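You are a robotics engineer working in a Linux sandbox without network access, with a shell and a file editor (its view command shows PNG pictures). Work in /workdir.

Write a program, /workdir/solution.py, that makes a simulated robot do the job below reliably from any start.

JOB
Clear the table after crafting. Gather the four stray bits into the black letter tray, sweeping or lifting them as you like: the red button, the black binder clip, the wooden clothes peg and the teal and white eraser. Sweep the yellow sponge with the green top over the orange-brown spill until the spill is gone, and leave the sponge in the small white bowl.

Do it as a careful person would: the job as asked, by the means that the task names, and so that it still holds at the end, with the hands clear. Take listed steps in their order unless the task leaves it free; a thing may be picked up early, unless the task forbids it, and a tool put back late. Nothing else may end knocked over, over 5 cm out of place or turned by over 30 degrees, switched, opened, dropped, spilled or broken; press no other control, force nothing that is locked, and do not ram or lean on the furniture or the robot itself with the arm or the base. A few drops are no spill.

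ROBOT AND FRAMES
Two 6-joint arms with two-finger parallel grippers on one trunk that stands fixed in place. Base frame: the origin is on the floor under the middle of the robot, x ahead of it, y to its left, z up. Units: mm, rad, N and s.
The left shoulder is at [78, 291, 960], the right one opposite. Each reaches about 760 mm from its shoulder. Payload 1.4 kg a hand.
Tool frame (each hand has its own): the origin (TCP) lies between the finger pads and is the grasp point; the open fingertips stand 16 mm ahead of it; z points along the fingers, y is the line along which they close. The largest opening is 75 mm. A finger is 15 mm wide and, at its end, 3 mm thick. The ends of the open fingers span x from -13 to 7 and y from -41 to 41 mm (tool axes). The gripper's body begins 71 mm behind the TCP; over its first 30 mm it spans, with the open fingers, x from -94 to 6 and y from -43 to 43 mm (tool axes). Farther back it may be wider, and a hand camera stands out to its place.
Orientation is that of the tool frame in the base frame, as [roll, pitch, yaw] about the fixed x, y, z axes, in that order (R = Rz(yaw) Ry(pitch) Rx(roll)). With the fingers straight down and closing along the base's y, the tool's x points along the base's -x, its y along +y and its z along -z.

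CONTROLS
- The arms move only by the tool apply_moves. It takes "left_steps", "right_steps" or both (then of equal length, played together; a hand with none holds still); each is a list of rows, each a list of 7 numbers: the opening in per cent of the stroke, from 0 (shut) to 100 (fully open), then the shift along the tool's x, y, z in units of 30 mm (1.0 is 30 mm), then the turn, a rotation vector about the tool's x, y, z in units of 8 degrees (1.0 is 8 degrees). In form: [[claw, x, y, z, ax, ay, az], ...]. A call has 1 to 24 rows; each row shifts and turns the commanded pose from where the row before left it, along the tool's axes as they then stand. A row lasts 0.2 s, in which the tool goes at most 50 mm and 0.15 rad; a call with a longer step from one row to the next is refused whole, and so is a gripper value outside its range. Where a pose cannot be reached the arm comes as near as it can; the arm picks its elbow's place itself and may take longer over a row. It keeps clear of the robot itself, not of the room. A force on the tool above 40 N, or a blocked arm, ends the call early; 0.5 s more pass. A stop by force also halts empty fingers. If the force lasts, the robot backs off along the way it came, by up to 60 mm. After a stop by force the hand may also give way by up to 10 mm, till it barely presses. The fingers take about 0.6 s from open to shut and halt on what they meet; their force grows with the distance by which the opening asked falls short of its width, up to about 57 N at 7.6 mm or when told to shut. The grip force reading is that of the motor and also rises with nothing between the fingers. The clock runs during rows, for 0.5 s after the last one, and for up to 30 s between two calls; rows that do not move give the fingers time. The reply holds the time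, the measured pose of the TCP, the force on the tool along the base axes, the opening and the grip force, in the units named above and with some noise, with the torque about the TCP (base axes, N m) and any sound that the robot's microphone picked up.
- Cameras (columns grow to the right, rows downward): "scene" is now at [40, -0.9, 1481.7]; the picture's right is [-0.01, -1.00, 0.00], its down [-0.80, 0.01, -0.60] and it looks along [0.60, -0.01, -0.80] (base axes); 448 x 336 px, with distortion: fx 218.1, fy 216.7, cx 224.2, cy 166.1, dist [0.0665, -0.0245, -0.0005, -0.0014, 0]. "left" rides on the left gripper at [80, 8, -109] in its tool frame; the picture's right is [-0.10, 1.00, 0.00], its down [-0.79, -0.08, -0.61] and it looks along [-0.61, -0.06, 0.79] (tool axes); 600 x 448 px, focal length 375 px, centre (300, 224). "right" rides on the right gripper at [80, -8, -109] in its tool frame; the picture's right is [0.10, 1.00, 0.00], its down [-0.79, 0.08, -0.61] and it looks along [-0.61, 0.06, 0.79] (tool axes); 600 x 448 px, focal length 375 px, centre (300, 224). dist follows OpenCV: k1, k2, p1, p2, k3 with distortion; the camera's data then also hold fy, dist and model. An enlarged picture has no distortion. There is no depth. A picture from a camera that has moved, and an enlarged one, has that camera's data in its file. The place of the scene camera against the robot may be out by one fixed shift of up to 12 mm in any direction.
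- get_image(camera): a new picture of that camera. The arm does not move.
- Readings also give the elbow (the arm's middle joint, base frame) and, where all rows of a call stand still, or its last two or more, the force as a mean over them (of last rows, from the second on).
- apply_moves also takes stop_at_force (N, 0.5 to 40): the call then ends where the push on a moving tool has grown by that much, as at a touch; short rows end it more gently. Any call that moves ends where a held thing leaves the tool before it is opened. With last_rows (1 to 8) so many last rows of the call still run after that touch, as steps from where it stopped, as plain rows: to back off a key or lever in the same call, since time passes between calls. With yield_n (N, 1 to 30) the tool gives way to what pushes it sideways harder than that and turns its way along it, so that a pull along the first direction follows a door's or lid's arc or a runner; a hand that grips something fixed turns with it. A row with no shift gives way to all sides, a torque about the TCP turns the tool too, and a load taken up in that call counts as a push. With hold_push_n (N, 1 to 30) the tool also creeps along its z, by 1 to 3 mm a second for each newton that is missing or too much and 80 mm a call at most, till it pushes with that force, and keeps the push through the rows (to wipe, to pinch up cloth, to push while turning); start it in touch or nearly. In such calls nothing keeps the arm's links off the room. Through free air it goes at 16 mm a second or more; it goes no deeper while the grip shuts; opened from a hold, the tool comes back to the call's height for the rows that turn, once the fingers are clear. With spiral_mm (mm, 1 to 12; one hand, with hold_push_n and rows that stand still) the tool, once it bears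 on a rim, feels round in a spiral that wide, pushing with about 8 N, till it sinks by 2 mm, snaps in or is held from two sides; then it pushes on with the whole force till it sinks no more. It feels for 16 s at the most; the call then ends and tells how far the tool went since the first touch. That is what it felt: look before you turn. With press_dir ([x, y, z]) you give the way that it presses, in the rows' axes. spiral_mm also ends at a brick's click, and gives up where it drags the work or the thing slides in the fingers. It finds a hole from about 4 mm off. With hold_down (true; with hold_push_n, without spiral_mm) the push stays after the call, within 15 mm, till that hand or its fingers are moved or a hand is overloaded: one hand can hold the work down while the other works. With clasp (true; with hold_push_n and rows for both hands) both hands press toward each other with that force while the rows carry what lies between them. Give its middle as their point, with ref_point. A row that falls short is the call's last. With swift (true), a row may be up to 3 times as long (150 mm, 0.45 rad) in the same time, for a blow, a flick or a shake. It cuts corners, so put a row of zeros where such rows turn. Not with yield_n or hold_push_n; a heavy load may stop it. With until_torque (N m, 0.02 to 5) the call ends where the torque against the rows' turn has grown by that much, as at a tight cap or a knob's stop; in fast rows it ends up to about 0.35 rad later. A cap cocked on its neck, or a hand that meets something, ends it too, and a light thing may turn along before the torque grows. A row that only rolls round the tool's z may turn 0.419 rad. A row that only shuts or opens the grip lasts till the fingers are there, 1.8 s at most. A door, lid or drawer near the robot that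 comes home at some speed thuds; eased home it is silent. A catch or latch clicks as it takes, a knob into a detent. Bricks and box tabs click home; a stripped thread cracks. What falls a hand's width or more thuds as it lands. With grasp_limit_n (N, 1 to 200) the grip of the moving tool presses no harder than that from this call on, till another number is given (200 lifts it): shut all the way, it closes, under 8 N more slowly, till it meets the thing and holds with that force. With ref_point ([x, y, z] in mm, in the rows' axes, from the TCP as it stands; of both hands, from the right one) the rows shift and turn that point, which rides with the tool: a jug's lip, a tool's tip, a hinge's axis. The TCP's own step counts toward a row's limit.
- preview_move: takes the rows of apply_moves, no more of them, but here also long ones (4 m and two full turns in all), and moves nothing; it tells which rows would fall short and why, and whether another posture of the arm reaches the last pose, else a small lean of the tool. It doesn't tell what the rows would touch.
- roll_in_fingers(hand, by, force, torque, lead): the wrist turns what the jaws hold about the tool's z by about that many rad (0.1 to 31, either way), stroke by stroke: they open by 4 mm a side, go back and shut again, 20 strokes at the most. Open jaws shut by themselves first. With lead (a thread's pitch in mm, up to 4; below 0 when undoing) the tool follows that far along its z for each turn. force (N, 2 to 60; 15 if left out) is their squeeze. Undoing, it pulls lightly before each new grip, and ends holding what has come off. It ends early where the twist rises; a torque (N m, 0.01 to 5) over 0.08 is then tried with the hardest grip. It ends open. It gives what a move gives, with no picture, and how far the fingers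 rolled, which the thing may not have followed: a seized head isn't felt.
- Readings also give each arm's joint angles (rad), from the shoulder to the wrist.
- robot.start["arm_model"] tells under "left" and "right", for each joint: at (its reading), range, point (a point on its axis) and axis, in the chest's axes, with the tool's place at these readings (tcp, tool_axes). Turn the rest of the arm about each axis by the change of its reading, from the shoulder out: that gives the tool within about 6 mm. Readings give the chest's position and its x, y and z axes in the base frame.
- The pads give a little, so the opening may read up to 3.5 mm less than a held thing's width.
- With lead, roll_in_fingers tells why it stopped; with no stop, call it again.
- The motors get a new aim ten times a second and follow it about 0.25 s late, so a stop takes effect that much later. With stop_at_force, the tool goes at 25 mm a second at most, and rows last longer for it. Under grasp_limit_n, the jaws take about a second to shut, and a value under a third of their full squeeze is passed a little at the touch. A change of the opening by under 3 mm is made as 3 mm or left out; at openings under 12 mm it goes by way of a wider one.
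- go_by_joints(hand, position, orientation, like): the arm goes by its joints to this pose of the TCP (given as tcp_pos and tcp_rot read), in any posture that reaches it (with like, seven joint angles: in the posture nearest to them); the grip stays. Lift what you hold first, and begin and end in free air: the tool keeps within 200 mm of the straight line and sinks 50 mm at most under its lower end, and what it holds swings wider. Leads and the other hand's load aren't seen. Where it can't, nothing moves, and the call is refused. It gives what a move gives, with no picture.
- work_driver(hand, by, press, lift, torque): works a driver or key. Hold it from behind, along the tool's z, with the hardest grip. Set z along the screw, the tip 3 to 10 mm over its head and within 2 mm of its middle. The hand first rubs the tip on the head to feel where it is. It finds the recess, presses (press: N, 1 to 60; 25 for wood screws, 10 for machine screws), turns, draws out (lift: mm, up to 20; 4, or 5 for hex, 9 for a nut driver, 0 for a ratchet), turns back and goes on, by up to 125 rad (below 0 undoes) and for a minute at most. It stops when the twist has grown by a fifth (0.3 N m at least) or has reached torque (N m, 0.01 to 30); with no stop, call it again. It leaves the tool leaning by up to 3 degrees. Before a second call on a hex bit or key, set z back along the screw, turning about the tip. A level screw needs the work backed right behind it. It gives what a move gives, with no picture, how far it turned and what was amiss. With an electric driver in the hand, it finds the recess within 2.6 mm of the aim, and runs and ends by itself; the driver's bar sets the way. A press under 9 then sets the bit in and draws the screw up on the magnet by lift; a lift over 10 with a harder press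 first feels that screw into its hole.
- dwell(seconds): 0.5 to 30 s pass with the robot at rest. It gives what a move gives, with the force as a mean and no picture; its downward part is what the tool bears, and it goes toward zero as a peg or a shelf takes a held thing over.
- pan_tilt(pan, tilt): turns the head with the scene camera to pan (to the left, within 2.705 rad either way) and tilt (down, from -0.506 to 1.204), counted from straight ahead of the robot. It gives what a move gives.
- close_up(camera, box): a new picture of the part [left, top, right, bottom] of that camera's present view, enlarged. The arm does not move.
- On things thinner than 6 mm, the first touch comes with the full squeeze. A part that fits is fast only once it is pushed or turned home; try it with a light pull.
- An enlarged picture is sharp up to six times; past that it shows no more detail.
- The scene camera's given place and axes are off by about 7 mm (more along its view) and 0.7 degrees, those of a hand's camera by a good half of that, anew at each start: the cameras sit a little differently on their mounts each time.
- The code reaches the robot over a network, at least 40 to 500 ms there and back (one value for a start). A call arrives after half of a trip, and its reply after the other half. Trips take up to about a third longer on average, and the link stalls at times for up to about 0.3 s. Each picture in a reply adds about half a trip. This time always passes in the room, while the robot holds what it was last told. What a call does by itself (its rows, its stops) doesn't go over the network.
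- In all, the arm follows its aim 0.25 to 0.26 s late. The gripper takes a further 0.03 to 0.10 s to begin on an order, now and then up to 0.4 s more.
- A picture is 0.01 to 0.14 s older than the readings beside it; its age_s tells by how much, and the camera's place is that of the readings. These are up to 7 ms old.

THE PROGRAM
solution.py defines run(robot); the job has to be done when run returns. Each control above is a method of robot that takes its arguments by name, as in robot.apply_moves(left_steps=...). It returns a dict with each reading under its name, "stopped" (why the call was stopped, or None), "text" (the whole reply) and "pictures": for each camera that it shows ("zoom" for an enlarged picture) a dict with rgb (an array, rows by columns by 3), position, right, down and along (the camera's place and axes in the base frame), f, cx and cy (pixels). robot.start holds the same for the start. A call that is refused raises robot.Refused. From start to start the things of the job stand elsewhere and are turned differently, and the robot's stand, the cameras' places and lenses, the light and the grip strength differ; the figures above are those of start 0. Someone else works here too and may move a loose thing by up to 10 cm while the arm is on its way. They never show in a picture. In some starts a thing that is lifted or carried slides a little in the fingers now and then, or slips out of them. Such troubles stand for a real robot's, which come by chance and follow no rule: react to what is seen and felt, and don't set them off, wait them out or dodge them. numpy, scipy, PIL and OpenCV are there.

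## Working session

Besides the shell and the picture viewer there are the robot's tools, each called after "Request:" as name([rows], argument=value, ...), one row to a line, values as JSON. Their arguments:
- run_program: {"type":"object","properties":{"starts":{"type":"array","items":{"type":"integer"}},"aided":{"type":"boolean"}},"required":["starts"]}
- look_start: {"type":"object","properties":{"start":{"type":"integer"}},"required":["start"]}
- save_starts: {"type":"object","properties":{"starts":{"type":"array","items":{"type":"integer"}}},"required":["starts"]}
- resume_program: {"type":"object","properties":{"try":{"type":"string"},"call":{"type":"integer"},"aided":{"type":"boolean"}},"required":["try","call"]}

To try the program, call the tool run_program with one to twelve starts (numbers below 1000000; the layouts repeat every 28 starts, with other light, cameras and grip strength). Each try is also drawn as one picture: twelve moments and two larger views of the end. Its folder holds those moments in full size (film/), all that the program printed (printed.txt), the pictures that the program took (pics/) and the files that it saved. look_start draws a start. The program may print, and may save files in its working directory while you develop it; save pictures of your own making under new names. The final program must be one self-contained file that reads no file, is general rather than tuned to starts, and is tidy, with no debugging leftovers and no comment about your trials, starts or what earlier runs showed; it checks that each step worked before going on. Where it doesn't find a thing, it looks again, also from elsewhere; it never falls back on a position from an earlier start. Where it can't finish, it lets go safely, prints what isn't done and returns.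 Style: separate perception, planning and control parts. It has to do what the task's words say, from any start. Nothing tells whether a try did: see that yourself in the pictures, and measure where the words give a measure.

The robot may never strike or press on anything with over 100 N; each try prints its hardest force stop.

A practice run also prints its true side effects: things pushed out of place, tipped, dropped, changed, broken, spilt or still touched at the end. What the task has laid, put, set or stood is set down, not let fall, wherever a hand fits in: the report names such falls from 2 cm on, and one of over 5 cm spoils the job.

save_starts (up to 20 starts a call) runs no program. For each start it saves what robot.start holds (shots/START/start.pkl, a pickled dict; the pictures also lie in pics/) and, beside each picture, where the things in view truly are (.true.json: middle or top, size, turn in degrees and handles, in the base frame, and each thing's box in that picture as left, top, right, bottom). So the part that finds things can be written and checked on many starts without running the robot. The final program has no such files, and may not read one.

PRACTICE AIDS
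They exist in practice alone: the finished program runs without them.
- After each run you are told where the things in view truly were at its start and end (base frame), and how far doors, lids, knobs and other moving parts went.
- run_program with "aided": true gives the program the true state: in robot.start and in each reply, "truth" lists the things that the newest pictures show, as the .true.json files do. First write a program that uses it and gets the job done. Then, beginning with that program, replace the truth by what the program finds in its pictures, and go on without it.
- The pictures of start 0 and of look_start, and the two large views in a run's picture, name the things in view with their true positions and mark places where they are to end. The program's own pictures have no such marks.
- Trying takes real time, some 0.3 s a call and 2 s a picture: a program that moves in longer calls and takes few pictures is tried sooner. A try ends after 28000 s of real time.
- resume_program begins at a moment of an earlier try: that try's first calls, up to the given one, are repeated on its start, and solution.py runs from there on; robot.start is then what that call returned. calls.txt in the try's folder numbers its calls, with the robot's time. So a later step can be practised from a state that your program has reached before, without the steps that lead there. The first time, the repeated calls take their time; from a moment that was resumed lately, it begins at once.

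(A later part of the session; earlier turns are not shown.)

```bash
cd /workdir && ls dev runs && cat dev/p1_base.py
```

```text
dev:
__pycache__
build.sh
err.py
fit1.py
fit2.py
fk.py
h_left.png
h_right.png
m0.png
m1.png
m2.png
m2.py
mont.py
p1_base.py
p2_see.py
show.py
sol.py
t_see.py
tab.py
tips.py
v.png
v1.py
xlib.py

runs:
002_start1
004_start0
005_start0
005_start14
005_start17
006_start8
007_start0
007_start1
007_start13
007_start3
007_start4
007_start5
007_start6
007_start7
"""Clear the craft table: four stray bits into the letter tray, wipe the spill, sponge into the bowl.

Geometry    rotations, arm kinematics, and the shapes of the things and of the hand
Perception  finds outlines by colour, fits the shapes to them, and calibrates arms and cameras
Planning    picks viewing poses, grasps, places in the tray and wiping strokes
Control     turns planned poses into guarded moves
Job         the steps of the task, each checked before the next begins

Units are mm, rad and N. Poses are (position, rotation matrix) in the calibrated base frame.
"""
from dataclasses import dataclass, field, replace

import cv2
import numpy as np
from scipy.optimize import least_squares
from scipy.spatial.transform import Rotation

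# ======================================================================================
# Geometry
# ======================================================================================

TABLE_Z = 760.0                      # the calibration takes up any difference to the real height
UP = np.array([0.0, 0.0, 1.0])
DOWN = np.diag([-1.0, 1.0, -1.0])    # tool axes with the fingers straight down
TIP = 16.0                           # the fingertips stand this far ahead of the TCP
STROKE = 75.0
SIDES = ("left", "right")


def turn(vector):
    return Rotation.from_rotvec(vector).as_matrix()


def turn_vector(matrix):
    return Rotation.from_matrix(matrix).as_rotvec()


def turn_z(angle):
    c, s = np.cos(angle), np.sin(angle)
    zero, one = np.zeros_like(c), np.ones_like(c)
    return np.moveaxis(np.array([[c, -s, zero], [s, c, zero], [zero, zero, one]]), (0, 1), (-2, -1))


def heading(angle):
    return np.stack([np.cos(angle), np.sin(angle), np.zeros_like(angle)], axis=-1)


def wrap(angle):
    return (angle + np.pi) % (2 * np.pi) - np.pi


def square_up(matrix):
    return Rotation.from_matrix(matrix).as_matrix()


def oblong(half_x, half_y, radius, middle=0.0):
    """Plan of a rectangle with rounded corners; a circle if the radius is as large as the halves."""
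    angles = (np.arange(24) + 0.5) * np.pi / 12
    rim = np.c_[np.cos(angles), np.sin(angles)]
    return np.sign(rim) * [half_x - radius, half_y - radius] + radius * rim + [middle, 0.0]


def mirrored(half_plan):
    half_plan = np.array(half_plan, float)
    return np.r_[half_plan, half_plan[::-1] * [1, -1]]


def prism(plan, bottom, top):
    return np.r_[np.c_[plan, np.full(len(plan), bottom)], np.c_[plan, np.full(len(plan), top)]]


@dataclass(frozen=True, eq=False)
class Shape:
    """A thing at rest, with x along its length and z up from the surface below it."""
    colour: str          # the colour class that its outline is made of
    coloured: np.ndarray  # corners of the part that has this colour
    size: tuple          # length, width and height of the whole thing


SHAPES = {
    "button": Shape("red", prism(oblong(10.8, 10.8, 10.8), 0.6, 3.4), (22, 22, 4)),
    "clip": Shape("black", prism(mirrored([(10.5, 0.8), (-6.0, 6.8)]), 0, 25), (46, 27, 25)),
    "peg": Shape("wood", prism(mirrored([(36, 2.7), (30, 5.6), (-36, 9.0)]), 0, 10), (72, 17, 10)),
    "eraser": Shape("teal", prism(oblong(18.5, 11.2, 0.5, -10.5), 0, 12.2), (62, 22, 12)),
    "sponge": Shape("sponge", prism(oblong(45, 30, 7), 1.5, 31), (90, 60, 32)),
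    "bowl": Shape("white", prism(oblong(54.3, 54.3, 54.3), 44, 45.5), (110, 110, 46)),
    "tray": Shape("dark", prism(oblong(150, 110, 5), 0, 65), (300, 220, 65)),
}
BITS = ("button", "clip", "peg", "eraser")
CLIP_WIRES = np.array([(x, side * (4.8 - 0.37 * x), z) for x in np.arange(-9.0, -22.0, -2.0)
                       for side in (-1, 1) for z in (9.0, 16.0)])
ERASER_WHITE_END = np.array([(x, y, 12.0) for x in (14.0, 20.0, 26.0) for y in (-5.0, 5.0)])


@dataclass
class Thing:
    """Where a thing is: x, y and yaw of its shape, which stands on the height `floor`."""
    name: str
    place: np.ndarray
    floor: float = TABLE_Z

    @property
    def shape(self):
        return SHAPES[self.name]

    @property
    def foot(self):
        return np.r_[self.place[:2], self.floor]

    @property
    def middle(self):
        return self.foot + UP * self.shape.size[2] / 2

    @property
    def yaw(self):
        return self.place[2]

    def to_base(self, points):
        return points @ turn_z(self.yaw).T + self.foot

    def to_own(self, points):
        return (points - self.foot) @ turn_z(self.yaw)


def finger_corners(gap, side):
    """Corners of one finger in the tool frame: a wedge that grows from the tip toward the body."""
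    sections = ((0.0, -4.0, 3.0), (66.0, -94.0, 22.0), (87.0, -94.0, 22.0))
    return np.array([(x, side * (gap / 2 + y), TIP - back) for back, heel, thickness in sections
                     for x in (heel, 7.0) for y in (0.0, thickness)])


class Kinematics:
    """One arm. The calibration adds offsets to the joint readings and a shift to the whole arm."""
    USED = [0, 1, 3, 4, 5, 6]
    LIMIT_MARGIN = 0.08
    STRAIGHTEST_ELBOW = 0.6

    def __init__(self, start, side):
        model = start["arm_model"][side]
        chest, axes = np.array(start["chest position"]), np.array(start["chest axes"])
        self.home = np.array(model["at"])[self.USED]
        self.points = np.array(model["point"])[self.USED] @ axes + chest
        self.axes = np.array(model["axis"])[self.USED] @ axes
        self.axes /= np.linalg.norm(self.axes, axis=1, keepdims=True)
        self.tcp = np.array(model["tcp"]) @ axes + chest
        self.tool = square_up((np.array(model["tool_axes"]) @ axes).T)
        self.range = np.array(model["range"])[self.USED]
        self.low, self.high = self.range[:, 0] + self.LIMIT_MARGIN, self.range[:, 1] - self.LIMIT_MARGIN
        self.low[2] = self.STRAIGHTEST_ELBOW
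        self.offsets, self.shift = np.zeros(6), np.zeros(3)

    def read_pose(self, joints):
        """The pose that the robot reports for these joint readings (one set or many)."""
        joints = np.asarray(joints)
        steps = turn((self.axes * (joints - self.home)[..., None]).reshape(-1, 3))
        steps = steps.reshape(joints.shape + (3, 3))
        position, rotation = self.tcp, self.tool
        for k in range(5, -1, -1):
            step = steps[..., k, :, :]
            position = (step @ (position - self.points[k])[..., None])[..., 0] + self.points[k]
            rotation = step @ rotation
        return position, rotation

    def true_pose(self, joints):
        position, rotation = self.read_pose(joints + self.offsets)
        return position + self.shift, rotation

    def joints_of_reading(self, pose, near):
        joints, _ = self._solve(self.read_pose, pose, near, -np.inf, np.inf)
        return joints

    def reach(self, pose, near=None):
        """Joint readings that bring the tool truly to this pose, or None."""
        if near is None:
            azimuth = self.azimuth(pose[0])
            yaw = np.arctan2(-pose[1][0, 1], pose[1][1, 1])
            sense = np.sign(self.axes[0, 2])
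            near = np.array([sense * azimuth, 0.6, 1.4, 1.0, np.pi / 2, sense * wrap(azimuth - yaw)])
        joints, miss = self._solve(self.true_pose, pose, near, self.low, self.high)
        return joints if miss < 0.2 else None

    def azimuth(self, point):
        return np.arctan2(point[1] - self.points[0, 1], point[0] - self.points[0, 0])

    @staticmethod
    def _solve(forward, pose, joints, low, high):
        lever, nudge, last = 200.0, 1e-4, np.inf
        joints = np.clip(joints, low, high)
        for _ in range(30):
            positions, rotations = forward(joints + np.r_[np.zeros((1, 6)), nudge * np.eye(6)])
            errors = np.c_[pose[0] - positions, lever * turn_vector(pose[1] @ rotations.transpose(0, 2, 1))]
            miss = np.linalg.norm(errors[0])
            if miss < 0.02 or abs(last - miss) < 0.01 * miss:
                break
            last = miss
            slope = (errors[0] - errors[1:]).T / nudge
            step = np.linalg.solve(slope.T @ slope + 10 * np.eye(6), slope.T @ errors[0])
            joints = np.clip(joints + step / max(1.0, np.abs(step).max() / 0.5), low, high)
        return joints, miss
```

```bash
cd /workdir && cat dev/p2_see.py
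```

```text
# ======================================================================================
# Perception
# ======================================================================================

WORK_AREA = ((230.0, 800.0), (-640.0, 600.0))     # the part of the room that is searched
OUTLINE_WAYS = heading(np.arange(24) * np.pi / 12)[:, :2]
FINGERTIP_APEX = (4.8, 1.7)     # its x, and its y beyond the finger's inner face, as the hand camera sees it


def camera_pose(picture):
    return np.array(picture["position"]), square_up(np.c_[picture["right"], picture["down"], picture["along"]])


@dataclass(eq=False)
class View:
    """An undistorted picture, with the readings that tell where it was taken from."""
    source: str                    # "scene", "left" or "right"
    rgb: np.ndarray
    focal: float
    centre: np.ndarray
    read_pose: tuple               # of the camera, as reported
    joints: np.ndarray = None
    gap: float = 0.0

    def rays(self, pixels):
        """Camera-frame rays (z = 1) through these pixel indices."""
        flat = (np.asarray(pixels, float) + 0.5 - self.centre) / self.focal
        return np.concatenate([flat, np.ones(flat.shape[:-1] + (1,))], axis=-1)

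    def pixels(self, in_camera):
        return self.focal * in_camera[..., :2] / np.maximum(in_camera[..., 2:], 10.0) + self.centre - 0.5

    def hull_mask(self, in_camera, grow=0):
        mask = np.zeros(self.rgb.shape[:2], np.uint8)
        if (in_camera[:, 2] > 10).any():
            hull = cv2.convexHull(np.round(self.pixels(in_camera)).astype(np.int32))
            cv2.fillConvexPoly(mask, hull, 1)
            if grow:
                cv2.polylines(mask, [hull], True, 1, 2 * grow)
        return mask > 0


def stitched(pictures):
    """Joins enlargements taken from one camera pose into a single scene view."""
    focal = max(picture["f"] for picture in pictures)
    corners = np.array([(np.array(corner) - (p["cx"], p["cy"])) * focal / p["f"]
                        for p in pictures for corner in ((0, 0), p["rgb"].shape[1::-1])])
    centre = -corners.min(axis=0)
    size = tuple(int(side) for side in np.ptp(corners, axis=0))
    total, weight = np.zeros(size[::-1] + (3,), np.float32), np.full(size[::-1], 1e-6, np.float32)
    for p in pictures:
        scale = focal / p["f"]
        warp = np.c_[scale * np.eye(2), centre - 0.5 + scale * (0.5 - np.array([p["cx"], p["cy"]]))]
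        share = np.pad(np.ones(np.array(p["rgb"].shape[:2]) - 2, np.uint8), 1)
        share = cv2.warpAffine(cv2.distanceTransform(share, cv2.DIST_L2, 3) + 1e-3, warp, size)
        total += share[..., None] * cv2.warpAffine(p["rgb"], warp, size, borderMode=cv2.BORDER_REPLICATE)
        weight += share
    return View("scene", total / weight[..., None], focal, centre, camera_pose(pictures[0]))


def grown(mask, pixels):
    kernel = cv2.getStructuringElement(cv2.MORPH_ELLIPSE, (2 * pixels + 1,) * 2)
    return cv2.dilate(mask.astype(np.uint8), kernel) > 0


def relative_to_table(rgb, bare):
    """Divides a picture by a smooth fit of the table's own colour, which cancels light and cast."""
    rgb = cv2.GaussianBlur(rgb.astype(np.float32), (0, 0), 0.7) + 1.0
    rows, columns = np.mgrid[0:rgb.shape[0], 0:rgb.shape[1]].astype(np.float32)
    u, v = columns / rgb.shape[1] - 0.5, rows / rgb.shape[0] - 0.5
    terms = np.stack([np.ones_like(u), u, v, u * u, u * v, v * v], axis=-1)
    if bare.sum() < 2000:
        bare = np.ones_like(bare)
    samples, sample_terms = np.log(rgb[bare][::23]), terms[bare][::23]
    light = samples.mean(axis=1)
    typical = np.median(samples[light > np.percentile(light, 80) - 0.5], axis=0)
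    weights = np.zeros((6, 3))
    for _ in range(3):
        off = samples - typical - sample_terms @ weights
        plain = (np.ptp(off, axis=1) < 0.12) & (np.abs(off.mean(axis=1)) < 0.25)
        used = sample_terms[plain]
        weights = np.linalg.solve(used.T @ used + (1 + 0.002 * len(used)) * np.eye(6),
                                  used.T @ (samples[plain] - typical))
    return rgb / np.exp(typical + np.clip(terms @ weights, -0.4, 0.4)).astype(np.float32)


def colour_classes(relative):
    light = relative.mean(axis=2)
    r, g, b = np.moveaxis(relative / (light[..., None] + 0.05), 2, 0)
    lit = light > 0.22
    return {
        "red": lit & (r - g > 0.4) & (g - b < 0.3 * (r - g)),
        "wood": lit & (r - b > 0.3) & (r - g > 0.05) & (g - b > 0.45 * (r - g)),
        "teal": lit & ((g + b) / 2 - r > 0.36) & (b > g - 0.25),
        "sponge": (light > 0.12) & (g - b > 0.2) & (r - g < 0.42 * (g - b)),
        "white": (light > 1.17) & (np.abs(r - b) < 0.4) & (np.abs(r - g) < 0.2),
        "black": light < 0.36,
        "dark": (light < 0.45) & (r - b < 0.9),
        "spill": (r - b > 0.12) & (r - g > 0.04) & (light > 0.45),
    }


@dataclass(eq=False)
class Sighting:
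    """The outline of a thing in one view, as its farthest extent in each of OUTLINE_WAYS."""
    view: View
    thing: Thing
    extents: np.ndarray
    trusted: np.ndarray       # False where something hides that end of the outline
    misfit: float = 0.0       # mm


def outline_extents(in_camera):
    return (in_camera[..., :2] / in_camera[..., 2:] @ OUTLINE_WAYS.T).max(axis=-2)


class Study:
    """Finds things in one view, given the camera's pose and what is known to be in the way."""

    def __init__(self, view, camera, table_edge, hand_mask=None, tray=None, slack=0.02):
        self.view, self.slack = view, slack
        self.position, self.axes = camera
        height, width = view.rgb.shape[:2]
        self.ground = self.on_plane(np.stack(np.meshgrid(np.arange(width), np.arange(height)), axis=-1), TABLE_Z)
        x, y = self.ground[..., 0], self.ground[..., 1]
        self.table = (x > table_edge) & (x < WORK_AREA[0][1]) & (y > WORK_AREA[1][0]) & (y < WORK_AREA[1][1])
        self.blind = np.pad(np.zeros((height - 2, width - 2), bool), 1, constant_values=True)
        self.blind |= view.rgb.max(axis=2) == 0 if hand_mask is None else hand_mask
        self.tray = np.zeros_like(self.blind)
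        if tray is not None:
            corners = self.to_camera(tray.to_base(tray.shape.coloured))
            self.tray = view.hull_mask(corners, grow=int(1 + view.focal * slack / 4))
        self.relative = relative_to_table(view.rgb, self.table & ~self.blind & ~self.tray)
        self.light = self.relative.mean(axis=2)
        self.classes = colour_classes(self.relative)

    def to_camera(self, points):
        return (points - self.position) @ self.axes

    def on_plane(self, pixels, z):
        rays = self.view.rays(pixels) @ self.axes.T
        return self.position + rays * ((z - self.position[2]) / np.minimum(rays[..., 2:], -0.05))

    def sample(self, image, points):
        columns, rows = np.moveaxis(np.round(self.view.pixels(self.to_camera(points))).astype(int), -1, 0)
        return image[np.clip(rows, 0, image.shape[0] - 1), np.clip(columns, 0, image.shape[1] - 1)]

    def shows(self, point):
        """Whether this point of the table lies in the picture with nothing in front of it."""
        return not self.sample(grown(self.blind | self.tray, 8), point)

    def patches(self, mask, bridge):
        """Pixel lists of the connected patches of a mask, with gaps up to `bridge` mm closed."""
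        distance = np.linalg.norm(self.ground[mask] - self.position, axis=1) if mask.any() else [300.0]
        reach = max(1, round(bridge / 2 * self.view.focal / np.median(distance)))
        count, labels = cv2.connectedComponents(grown(mask, reach).astype(np.uint8))
        owner = labels[rows, columns]
        return [np.c_[columns, rows][owner == k] for k in np.nonzero(np.bincount(owner, minlength=count) >= 25)[0]]

    def find(self, name, in_tray=False):
        """All patches that have this thing's colour and shape, as sightings, the best first."""
        shape = SHAPES[name]
        mask = self.classes[shape.colour] & ~self.blind
        hidden = self.blind
        if in_tray:
            mask &= self.tray
        elif name in BITS:
            hidden = hidden | self.tray | ~self.table if shape.colour in ("black", "wood") else hidden | self.tray
            mask &= ~hidden
        elif name == "tray":
            mask = cv2.morphologyEx((mask & self.table).astype(np.uint8), cv2.MORPH_OPEN, np.ones((2, 2))) > 0
            hidden = hidden | ~self.table
        hidden = grown(hidden, 2)
        fits = [self.fit(name, patch, hidden) for patch in self.patches(mask, 3.0)]
        return sorted((fit for fit in fits if fit is not None), key=lambda fit: fit.misfit)

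    def fit(self, name, patch, hidden):
        """Fits a shape to a patch: for every yaw the best position, then the best yaw."""
        shape = SHAPES[name]
        reach = self.view.rays(patch)[:, :2] @ OUTLINE_WAYS.T
        extents = reach.max(axis=0) + 0.3 / self.view.focal
        at_end = reach > extents - 1.0 / self.view.focal
        trusted = ~(at_end & hidden[patch[:, 1], patch[:, 0], None]).any(axis=0)
        spot = self.on_plane(patch.mean(axis=0), TABLE_Z + shape.coloured[:, 2].mean())
        depth = self.to_camera(spot)[2]
        span = (extents[:12] + extents[12:]).max() * depth / np.linalg.norm(np.ptp(shape.coloured, axis=0))
        if trusted.sum() < 11 or not 0.4 < span < 1.5 or not self.table[tuple(patch.mean(axis=0).astype(int)[::-1])]:
            return None

        yaws = np.radians(np.arange(0.0, 360.0, 1.5))
        turned = turn_z(yaws).transpose(0, 2, 1)
        corners = shape.coloured @ turned
        feet = np.c_[spot[:2] - corners.mean(axis=1)[:, :2], np.full(len(yaws), TABLE_Z)]
        lit_at = self.to_camera(spot + np.array([[0, 0, 0], [1, 0, 0], [0, 1, 0]]))
        shifts = OUTLINE_WAYS @ (lit_at[1:, :2] / lit_at[1:, 2:] - lit_at[0, :2] / lit_at[0, 2]).T * depth
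        radii = (extents + np.roll(extents, 12)) / 2 * depth
        slopes = np.c_[shifts, radii]
        weights = np.tile(trusted.astype(float), (len(yaws), 1))
        for _ in range(4):
            misses = (extents - outline_extents(self.to_camera(corners + feet[:, None]))) * depth
            normal = np.einsum("yk,ki,kj->yij", weights, slopes, slopes) + np.diag([1e-3, 1e-3, 2 / self.slack ** 2])
            steps = np.linalg.solve(normal, ((weights * misses) @ slopes)[..., None])[..., 0]
            feet[:, :2] += steps[:, :2]
            misses -= steps @ slopes.T
            weights = trusted / (1 + (misses / (0.7 + 0.01 * shape.size[0])) ** 2)
        misfits = np.abs(misses[:, trusted]).mean(axis=1)
        best = np.argmin(misfits - self.marks(name, turned, feet))
        if misfits[best] > 0.9 + 0.02 * shape.size[0]:
            return None
        thing = Thing(name, np.r_[feet[best, :2], yaws[best]])
        return Sighting(self.view, thing, extents, trusted, misfits[best])

    def marks(self, name, turned, feet):
        """For each trial pose, how well the parts outside the coloured outline show up."""
        if name == "eraser":
            return 0.5 * self.sample(self.light, ERASER_WHITE_END @ turned + feet[:, None]).mean(axis=1)
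        if name == "clip":
            smooth = cv2.medianBlur(np.clip(self.light * 128, 0, 255).astype(np.uint8), 11) / 128
            lines = np.minimum(np.abs(self.light - smooth), 0.15) * ~(self.blind | self.classes["black"])
            lines = cv2.GaussianBlur(cv2.dilate(lines, np.ones((3, 3))), (0, 0), 1.0)
            return 8.0 * self.sample(lines, CLIP_WIRES @ turned + feet[:, None]).mean(axis=1)
        return 0.0

    def front_edge(self):
        """x of the table's front edge: where the wooden floor gives way to the table."""
        across = np.arange(-450.0, 451.0, 15.0)
        ahead = np.arange(*WORK_AREA[0], 1.0)
        grid = np.stack(np.broadcast_arrays(ahead[:, None], across, TABLE_Z), axis=-1)
        bare = (np.abs(self.sample(self.relative, grid) - 1).max(axis=2) < 0.2).mean(axis=1)
        return ahead[np.argmax(bare > 0.6 * bare.max())]

    def fingertip(self, expected):
        """The pixel of a fingertip's apex near the expected one, if it stands out from the table."""
        half = round(0.075 * self.view.focal)
        left, top = np.round(expected).astype(int) - half
        window = self.light[max(top, 0):top + 2 * half, max(left, 0):left + 2 * half]
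        if window.shape != (2 * half,) * 2:
            return None
        window = cv2.resize(window, None, fx=4, fy=4)
        dark = window < (np.percentile(window, 70) + np.percentile(window, 3)) / 2
        count, labels = cv2.connectedComponents(dark.astype(np.uint8))
        if count < 2 or not dark[-1].any() or np.percentile(window, 40) < 0.65:
            return None
        rows, columns = np.nonzero(labels == np.bincount(labels[-1][dark[-1]]).argmax())
        below = rows - rows.min()
        if rows.min() < 8 or np.ptp(columns[below < 1.2 * half]) > 2.2 * half:
            return None
        return np.array([columns[below < 0.25 * half].mean() + 0.5, rows.min()]) / 4 + (left - 0.5, top - 0.5)


class Calibration:
    """Least-squares estimate of the errors of both arms and all cameras, from all that was seen."""
    ARM_SPREAD = np.r_[np.radians([2.5] * 6), [15.0] * 3, [3.0] * 3, np.radians([0.5] * 3)]
    SCENE_SPREAD = np.r_[[9.0] * 3, np.radians([0.8] * 3)]
    SAME_PLACE = 3.0

    def __init__(self, start):
        self.arms = {side: Kinematics(start, side) for side in SIDES}
        self.mounts = {}
        for side, arm in self.arms.items():
            position, axes = camera_pose(start["pictures"][side])
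            self.mounts[side] = (arm.tool.T @ (position - arm.tcp), arm.tool.T @ axes)
        self.spread = {"scene": self.SCENE_SPREAD, "left": self.ARM_SPREAD, "right": self.ARM_SPREAD}
        self.errors = {source: np.zeros(len(spread)) for source, spread in self.spread.items()}
        self.settled = {source: False for source in self.spread}
        self.landmarks = []       # lists of sightings of one thing at one place
        self.fingertips = {side: [] for side in SIDES}
        self.touches = {side: [] for side in SIDES}

    def hand_view(self, side, picture, joints, gap):
        position, axes = camera_pose(picture)
        tool = axes @ self.mounts[side][1].T
        joints = self.arms[side].joints_of_reading((position - tool @ self.mounts[side][0], tool), joints)
        return View(side, picture["rgb"], picture["f"], np.array([picture["cx"], picture["cy"]]),
                    (position, axes), joints, gap)

    def mount(self, side):
        """Pose of a hand's camera in its tool frame."""
        position, axes = self.mounts[side]
        return position + self.errors[side][9:12], axes @ turn(self.errors[side][12:])

    def cameras(self, source, views):
        if source == "scene":
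            positions, axes = (np.array(part) for part in zip(*(view.read_pose for view in views)))
            return positions + self.errors[source][:3], axes @ turn(self.errors[source][3:])
        positions, tools = self.arms[source].true_pose(np.array([view.joints for view in views]))
        position, axes = self.mount(source)
        return positions + tools @ position, tools @ axes

    def camera(self, view):
        positions, axes = self.cameras(view.source, [view])
        return positions[0], axes[0]

    def from_tool(self, side, points):
        position, axes = self.mount(side)
        return (points - position) @ axes

    def add(self, sighting):
        """Files a sighting under the thing's last place, or under a new one if it has been moved."""
        thing = sighting.thing
        earlier = [mark for mark in self.landmarks if mark[0].thing.name == thing.name]
        allowed = self.SAME_PLACE if self.settled[sighting.view.source] else 60.0
        if earlier and np.linalg.norm(earlier[-1][0].thing.foot - thing.foot) < allowed:
            earlier[-1].append(replace(sighting, thing=earlier[-1][0].thing))
        else:
            self.landmarks.append([replace(sighting, thing=replace(thing, place=thing.place.copy()))])

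    def solve(self):
        marks = [mark for mark in self.landmarks if len(mark) > 1]
        things = [mark[0].thing for mark in marks]
        groups = {source: [(k, s) for k, mark in enumerate(marks) for s in mark if s.view.source == source]
                  for source in self.spread}
        spread = np.concatenate(list(self.spread.values()) + [(10.0, 10.0, 0.2)] * len(things))
        first = np.concatenate(list(self.errors.values()) + [thing.place for thing in things])

        def misses(scaled):
            values = first + scaled * spread
            scene, left, right, places = np.split(values, np.cumsum([len(s) for s in self.spread.values()]))
            self.errors = {"scene": scene, "left": left, "right": right}
            for side, arm in self.arms.items():
                arm.offsets, arm.shift = self.errors[side][:6], self.errors[side][6:9]
            for thing, place in zip(things, places.reshape(-1, 3)):
                thing.place = place
            corners = [thing.to_base(thing.shape.coloured) for thing in things]
            parts = [self.errors[source] / self.spread[source] for source in self.spread] + [0.01 * scaled]
            parts += [self.outline_misses(source, group, corners) for source, group in groups.items() if group]
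            parts += [self.hand_misses(side) for side in SIDES]
            return np.concatenate(parts)

        result = least_squares(misses, np.zeros(len(first)), diff_step=1e-4, max_nfev=25, ftol=1e-4)
        misses(result.x)

    def outline_misses(self, source, group, corners):
        positions, axes = self.cameras(source, [sighting.view for _, sighting in group])
        rows = []
        for (k, sighting), position, own_axes in zip(group, positions, axes):
            in_camera = (corners[k] - position) @ own_axes
            depth = np.linalg.norm(sighting.thing.foot - position)
            spread = 0.6 + 1.2 * depth / sighting.view.focal + 0.008 * sighting.thing.shape.size[0]
            rows.append((outline_extents(in_camera) - sighting.extents) * sighting.trusted * in_camera[0, 2] / spread)
        rows = np.array(rows)
        rows /= (1 + (rows / 1.5) ** 2) ** 0.25
        size = (rows ** 2).mean(axis=1, keepdims=True) + 1e-9
        return (rows * np.sqrt(np.log1p(size) / size)).ravel()

    def hand_misses(self, side):
        """Fingertips must project to where they were seen, and lie on the table where they touched it."""
        parts = [np.zeros(0)]
        if self.fingertips[side]:
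            points, rays = (np.array(part) for part in zip(*self.fingertips[side]))
            in_camera = self.from_tool(side, points)
            parts.append(np.arcsinh((in_camera - rays * in_camera[:, 2:])[:, :2].ravel() / 0.5))
        if self.touches[side]:
            joints, points = (np.array(part) for part in zip(*self.touches[side]))
            positions, tools = self.arms[side].true_pose(joints)
            parts.append(np.arcsinh((positions[:, 2] + (tools[:, 2] * points).sum(axis=1) - TABLE_Z) / 1.0))
        return np.concatenate(parts)


class Observer:
    """Keeps the newest known place of each thing, and feeds what it sees to the calibration."""
    LANDMARKS = ("button", "peg", "eraser", "sponge", "bowl")

    def __init__(self, start):
        self.calibration = Calibration(start)
        self.things = {}
        self.table_edge = WORK_AREA[0][0]

    def study(self, view):
        calibration = self.calibration
        hand_mask = None
        settled = calibration.settled[view.source]
        if view.source != "scene":
            grow = round(view.focal * (0.008 if settled else 0.035))
            body = prism(oblong(53.0, 62.0, 1.0, -44.0), -100.0, -62.0)
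            parts = (finger_corners(view.gap, -1), finger_corners(view.gap, 1), body)
            hand_mask = np.any([view.hull_mask(calibration.from_tool(view.source, part), grow) for part in parts], axis=0)
        slack = 0.02 if settled or view.source == "scene" else 0.1
        return Study(view, calibration.camera(view), self.table_edge, hand_mask, self.things.get("tray"), slack)

    def note_fingertips(self, study):
        view = study.view
        for side in (-1, 1) if view.source != "scene" and view.gap > 20 else ():
            point = np.array([FINGERTIP_APEX[0], side * (view.gap / 2 + FINGERTIP_APEX[1]), TIP])
            pixel = study.fingertip(view.pixels(self.calibration.from_tool(view.source, point)))
            if pixel is not None:
                self.calibration.fingertips[view.source].append((point, view.rays(pixel)))

    def note(self, study, names, within=130.0):
        """Looks for these things; of a known one, only near its last place. Returns those seen."""
        seen = {}
        for name in names:
            sightings = study.find(name)
            if name in self.things:
                last = self.things[name].foot
                sightings = [s for s in sightings if np.linalg.norm(s.thing.foot - last) < within]
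            if sightings:
                seen[name] = sightings[0]
        return seen
```

```bash
cd /workdir && cat dev/t_see.py dev/xlib.py dev/show.py dev/build.sh solution.py
```

```text
import sys,pickle,time,glob; sys.path.insert(0,'/workdir/dev')
from sol import *
np.set_printoptions(precision=1,suppress=True,linewidth=170)
NAME={'button':'button','clip':'binder clip','peg':'clothes peg','eraser':'eraser','sponge':'sponge','bowl':'small bowl','tray':'letter tray'}
def truth(L):
    T={}
    for d in L:
        for t in d.get('truth') or []: T[t['name']]=t
    return T
def hand_views(ob,L,side):
    return [ob.calibration.hand_view(side,list(d['pictures'].values())[0],np.array(d[side+'_joint angles'])[Kinematics.USED],d[side+'_finger_gap']) for d in L if d.get('cam')==side]
def draw(st,sights):
    im=np.clip(st.relative[:,:,::-1]*140,0,255).astype(np.uint8).copy()
    for m,c in((st.blind,(255,0,255)),(st.tray,(255,255,0)),(st.table,(0,128,255))):
        cv2.drawContours(im,cv2.findContours(m.astype(np.uint8),cv2.RETR_LIST,cv2.CHAIN_APPROX_NONE)[0],-1,c,1)
    for s in sights:
        t=s.thing; P=st.view.pixels(st.to_camera(t.to_base(t.shape.coloured)))
        cv2.polylines(im,[cv2.convexHull(np.round(P*16).astype(np.int32))],True,(0,255,0),1,cv2.LINE_AA,4)
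        a=st.view.pixels(st.to_camera(t.to_base(np.array([[0,0,t.shape.size[2]],[15,0,t.shape.size[2]]])))).astype(int); cv2.line(im,tuple(a[0]),tuple(a[1]),(0,255,255),1)
        cv2.putText(im,f'{t.name[:3]} {s.misfit:.1f}',tuple(P.max(0).astype(int)),0,.4,(0,255,255),1)
    return im
def survey(L):
    ob=Observer(L[0]); v=stitched([d['pictures']['zoom'] for d in L if d['tag']=='tile'][:3])
    ob.table_edge=ob.study(v).front_edge()
    seen=ob.note(ob.study(v),['tray']); ob.things['tray']=seen['tray'].thing
    st=ob.study(v); seen.update(ob.note(st,list(SHAPES)[:-1]))
    return ob,st,seen
if __name__=='__main__':
    ims=[]
    for run in sorted(glob.glob('/workdir/runs/007*')):
        L=pickle.load(open(run+'/log.pkl','rb')); T=truth(L); t0=time.time()
        ob,st,seen=survey(L)
        print(run[-8:],'edge',ob.table_edge,round(time.time()-t0,1),[(n,len(st.find(n))) for n in SHAPES if len(st.find(n))!=1])
        print('   ',' '.join(f"{n} {s.thing.place[:2]-T[NAME[n]]['centre'][:2]} {(np.degrees(s.thing.yaw)-T[NAME[n]].get('yaw',0))%360:.0f} m{s.misfit:.1f}" for n,s in seen.items() if NAME[n] in T))
        ims.append(cv2.resize(draw(st,seen.values()),(1020,330)))
    cv2.imwrite('/workdir/dev/v.png',np.vstack([np.hstack(ims[i:i+2]) for i in range(0,8,2)]))
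import numpy as np, pickle
from scipy.spatial.transform import Rotation as Rot
np.set_printoptions(precision=2,suppress=True,linewidth=160)
DOWN=np.diag([-1.,1,-1]); IDX=[0,1,3,4,5,6]
def rot(v): return Rot.from_rotvec(v).as_matrix()
def rvec(R): return Rot.from_matrix(R).as_rotvec()
def Rz(a): return rot([0,0,a])
def pose(r,h): return np.array(r[h+'_tcp_pos']), Rot.from_euler('xyz',r[h+'_tcp_rot']).as_matrix()
class Kin:
    def __init__(s,start,h):
        m=start['arm_model'][h]; c=np.array(start['chest position']); s.q0=np.array(m['at'])[IDX]; s.lim=np.array(m['range'])[IDX]
        s.P=np.array(m['point'])[IDX]+c; A=np.array(m['axis'])[IDX]; s.A=A/np.linalg.norm(A,axis=1,keepdims=True)
        s.tcp=np.array(m['tcp'])+c; s.R=Rot.from_matrix(np.array(m['tool_axes']).T).as_matrix()
    def fk(s,q,jac=False):
        Rs=rot(s.A*(q-s.q0)[:,None]); R=np.eye(3); t=np.zeros(3); ax=[];pt=[]
        for Rj,p,a in zip(Rs,s.P,s.A):
            ax.append(R@a); pt.append(R@p+t); t=t+R@(p-Rj@p); R=R@Rj
        p=R@s.tcp+t
        if jac: return p,R@s.R,np.vstack([np.cross(ax,p-np.array(pt)).T,200*np.array(ax).T])
        return p,R@s.R
    def ik(s,p,R,q):
        lo=s.lim[:,0]+.05; hi=s.lim[:,1]-.05; lo[2]=0.45
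        for i in range(60):
            a,B,J=s.fk(q,True); e=np.r_[p-a,200*rvec(R@B.T)]
            if np.abs(e).max()<0.05: return q
            d=np.linalg.solve(J.T@J+25*np.eye(6),J.T@e); q=np.clip(q+d/max(1,np.abs(d).max()/.5),lo,hi)
        return None
class X:
    def __init__(s,robot):
        s.robot=robot; s.r=robot.start; s.log=[dict(robot.start,tag='start')]
        s.K={h:Kin(s.r,h) for h in('left','right')}
        s.cmd={h:pose(s.r,h) for h in s.K}; s.claw={'left':100,'right':100}
    def q(s,h): return np.array(s.r[h+'_joint angles'])[IDX]
    def solve(s,h,p,yaw,lean=None):
        K=s.K[h]; d=p[:2]-K.P[0,:2]; az=np.arctan2(d[1],d[0])
        for l in ([lean] if lean is not None else np.arange(0,0.8,0.07)):
            R=rot(-l*np.array([-np.sin(az),np.cos(az),0]))@Rz(yaw)@DOWN
            q=np.array([az*K.A[0,2],.5,1.5,1.1,1.57,np.clip((yaw-az)*-K.A[0,2],-2,2)])
            q=K.ik(p,R,q)
            if q is not None: return q
    def play(s,h,poses,**kw):
        p,R=s.cmd[h]; rows=[]
        for a,B in poses:
            rows.append([float(s.claw[h]),*(R.T@(a-p)/30),*(rvec(R.T@B)/np.radians(8))]); p,R=a,B
        s.cmd[h]=(p,R)
        for i in range(0,len(rows),24):
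            s.r=s.robot.apply_moves(**{h+'_steps':rows[i:i+24]},**kw)
            if s.r['stopped']: print('STOP',s.r['stopped']); s.cmd[h]=pose(s.r,h); break
        return s.r
    def goq(s,h,q1,**kw):
        K=s.K[h]; q0=K.ik(*s.cmd[h],s.q(h)); 
        if q0 is None: q0=s.q(h)
        n=1
        while True:
            P=[K.fk(q0+(q1-q0)*t) for t in np.linspace(0,1,n+1)]
            if all(np.linalg.norm(a[0]-b[0])<42 and np.linalg.norm(rvec(a[1].T@b[1]))<.135 for a,b in zip(P,P[1:])): break
            n+=1
        return s.play(h,P[1:],**kw)
    def go(s,h,p,yaw=0,lean=None,claw=None,**kw):
        if claw is not None: s.claw[h]=claw
        q=s.solve(h,np.array(p,float),yaw,lean)
        if q is None: print('unreachable',p,yaw); return None
        return s.goq(h,q,**kw)
    def line(s,h,d,step=40,claw=None,**kw):
        if claw is not None: s.claw[h]=claw
        p,R=s.cmd[h]; d=np.array(d,float); n=int(max(1,np.ceil(np.linalg.norm(d)/step)))
        return s.play(h,[(p+d*(i+1)/n,R) for i in range(n)],**kw)
    def still(s,h,n=1,claw=None,**kw):
        if claw is not None: s.claw[h]=claw
        s.r=s.robot.apply_moves(**{h+'_steps':[[s.claw[h],0,0,0,0,0,0]]*n},**kw); return s.r
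    def pic(s,cam,tag='',box=None):
        r=s.robot.get_image(camera=cam) if box is None else s.robot.close_up(camera=cam,box=box)
        d={k:v for k,v in s.r.items() if k not in('pictures','truth')}
        d.update(pictures=r['pictures'],truth=r.get('truth'),tag=tag,cam=cam)
        s.log.append(d); return r
    def show(s,h,tag=''):
        r=s.r; print(tag,r['clock'],r[h+'_tcp_pos'],r[h+'_tcp_rot'],'F',r[h+'_contact_force'],'gap',r[h+'_finger_gap'],r[h+'_grip_force'])
    def save(s): pickle.dump(s.log,open('log.pkl','wb'))
def proj(p,X):
    d=np.array(X)-p['position']; return np.array([p['cx']+p['f']*(d@p['right'])/(d@p['along']),p['cy']+p['f']*(d@p['down'])/(d@p['along'])])
def leanR(K,p,yaw,l):
    d=p[:2]-K.P[0,:2]; az=np.arctan2(d[1],d[0])
    return rot(-l*np.array([-np.sin(az),np.cos(az),0]))@Rz(yaw)@DOWN,az
def viewq(K,c,rel,dist,zmin=865):
    c=np.array(c,float)
    for l in np.arange(0,0.8,0.07):
        d=c[:2]-K.P[0,:2]; az=np.arctan2(d[1],d[0])
        R,az=leanR(K,c,az+rel,l); p=c-R@(np.array([80,0,-110])+dist*np.array([-.37,0,.93]))
        p[2]=max(p[2],zmin)
        q=K.ik(p,R,np.array([az*K.A[0,2],.5,1.5,1.1,1.57,rel*-K.A[0,2]]))
        if q is not None and q[2]>.65: return q
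import pickle,numpy as np,cv2,sys,glob
sys.path.insert(0,'/workdir/dev')
from mont import mont
def last(n=1): return sorted(glob.glob('/workdir/runs/*_start*'))[-n]
if __name__=='__main__':
    run=sys.argv[1] if sys.argv[1]!='-' else last()
    L=pickle.load(open(run+'/log.pkl','rb')); pat=sys.argv[2].split(','); cols=int(sys.argv[3]); w=int(sys.argv[4])
    ims=[]
    for i,d in enumerate(L):
        if any(p in d['tag'] or p==str(i) for p in pat):
            for p in d['pictures'].values():
                im=cv2.resize(p['rgb'][:,:,::-1],(w,int(w*.747)),interpolation=cv2.INTER_AREA if w<p['rgb'].shape[1] else cv2.INTER_CUBIC)
                cv2.putText(im,f"{i} {d['tag']}",(4,16),0,0.5,(0,255,255),1); ims.append(im)
    cv2.imwrite('/workdir/dev/v.png',mont(ims,cols))
#!/bin/sh
cd /workdir/dev; cat p[1-9]_*.py > sol.py
import sys; sys.path.insert(0,'/workdir/dev')
from xlib import *
def run(robot):
    x=X(robot); rng=np.random.default_rng(int(robot.start['left_tcp_pos'][1]*10))
    x.go('left',[200,520,1017]); x.go('right',[200,-560,1017])
    x.r=robot.pan_tilt(pan=0,tilt=1.0)
    r=x.pic('scene','scene'); T={t['name']:t for t in r['truth']}; sc=r['pictures']['scene']
    U=np.array([proj(sc,[a,b,760]) for a in (250,780) for b in (-620,540)]); lo=U.min(0); hi=U.max(0); w=(hi[0]-lo[0])/3
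    for k in range(3): x.pic('scene','tile',[int(lo[0]+k*w-3),int(lo[1]),int(lo[0]+(k+1)*w+3),int(hi[1])])
    sp=np.array(T['letter tray']['centre'])+[-50,-200,-32]
    for h,cs in (('left',[T[n]['centre'] for n in ('button','binder clip','clothes peg','eraser') if n in T]),('right',[T['sponge']['centre'],T['small bowl']['centre'],sp])):
        for k,c in enumerate(cs):
            for rel,dist in ((rng.uniform(.7,1.5)*(-1)**k,300),(rng.uniform(-1.5,1.5),230)):
                q=viewq(x.K[h],c,rel,dist)
                if q is None: print('no view',c); continue
                x.goq(h,q); x.pic(h,h)
        x.go(h,[200,520 if h=='left' else -560,1017])
    if abs(robot.start['left_tcp_pos'][0]-299)<.3:
      K=x.K['left']; x.go('left',[350,300,1000])
      for a in (0,-1.57):
        v=np.array([315,0,-400.]); v/=np.linalg.norm(v); z=np.array([0,-1.,0]); R=np.c_[v,np.cross(z,v),z]@Rz(a)
        p=np.array([350,-30,1080.]); q=K.ik(p,R,np.array([.4,.5,1.5,.3,.6,0])); print(q)
        if q is None: continue
        x.goq('left',q); u=proj(sc,p-R[:,2]*60-R[:,0]*20)
        x.pic('scene','grip',[int(v) for v in np.r_[u-[68,51],u+[68,51]]])
    x.save()
```

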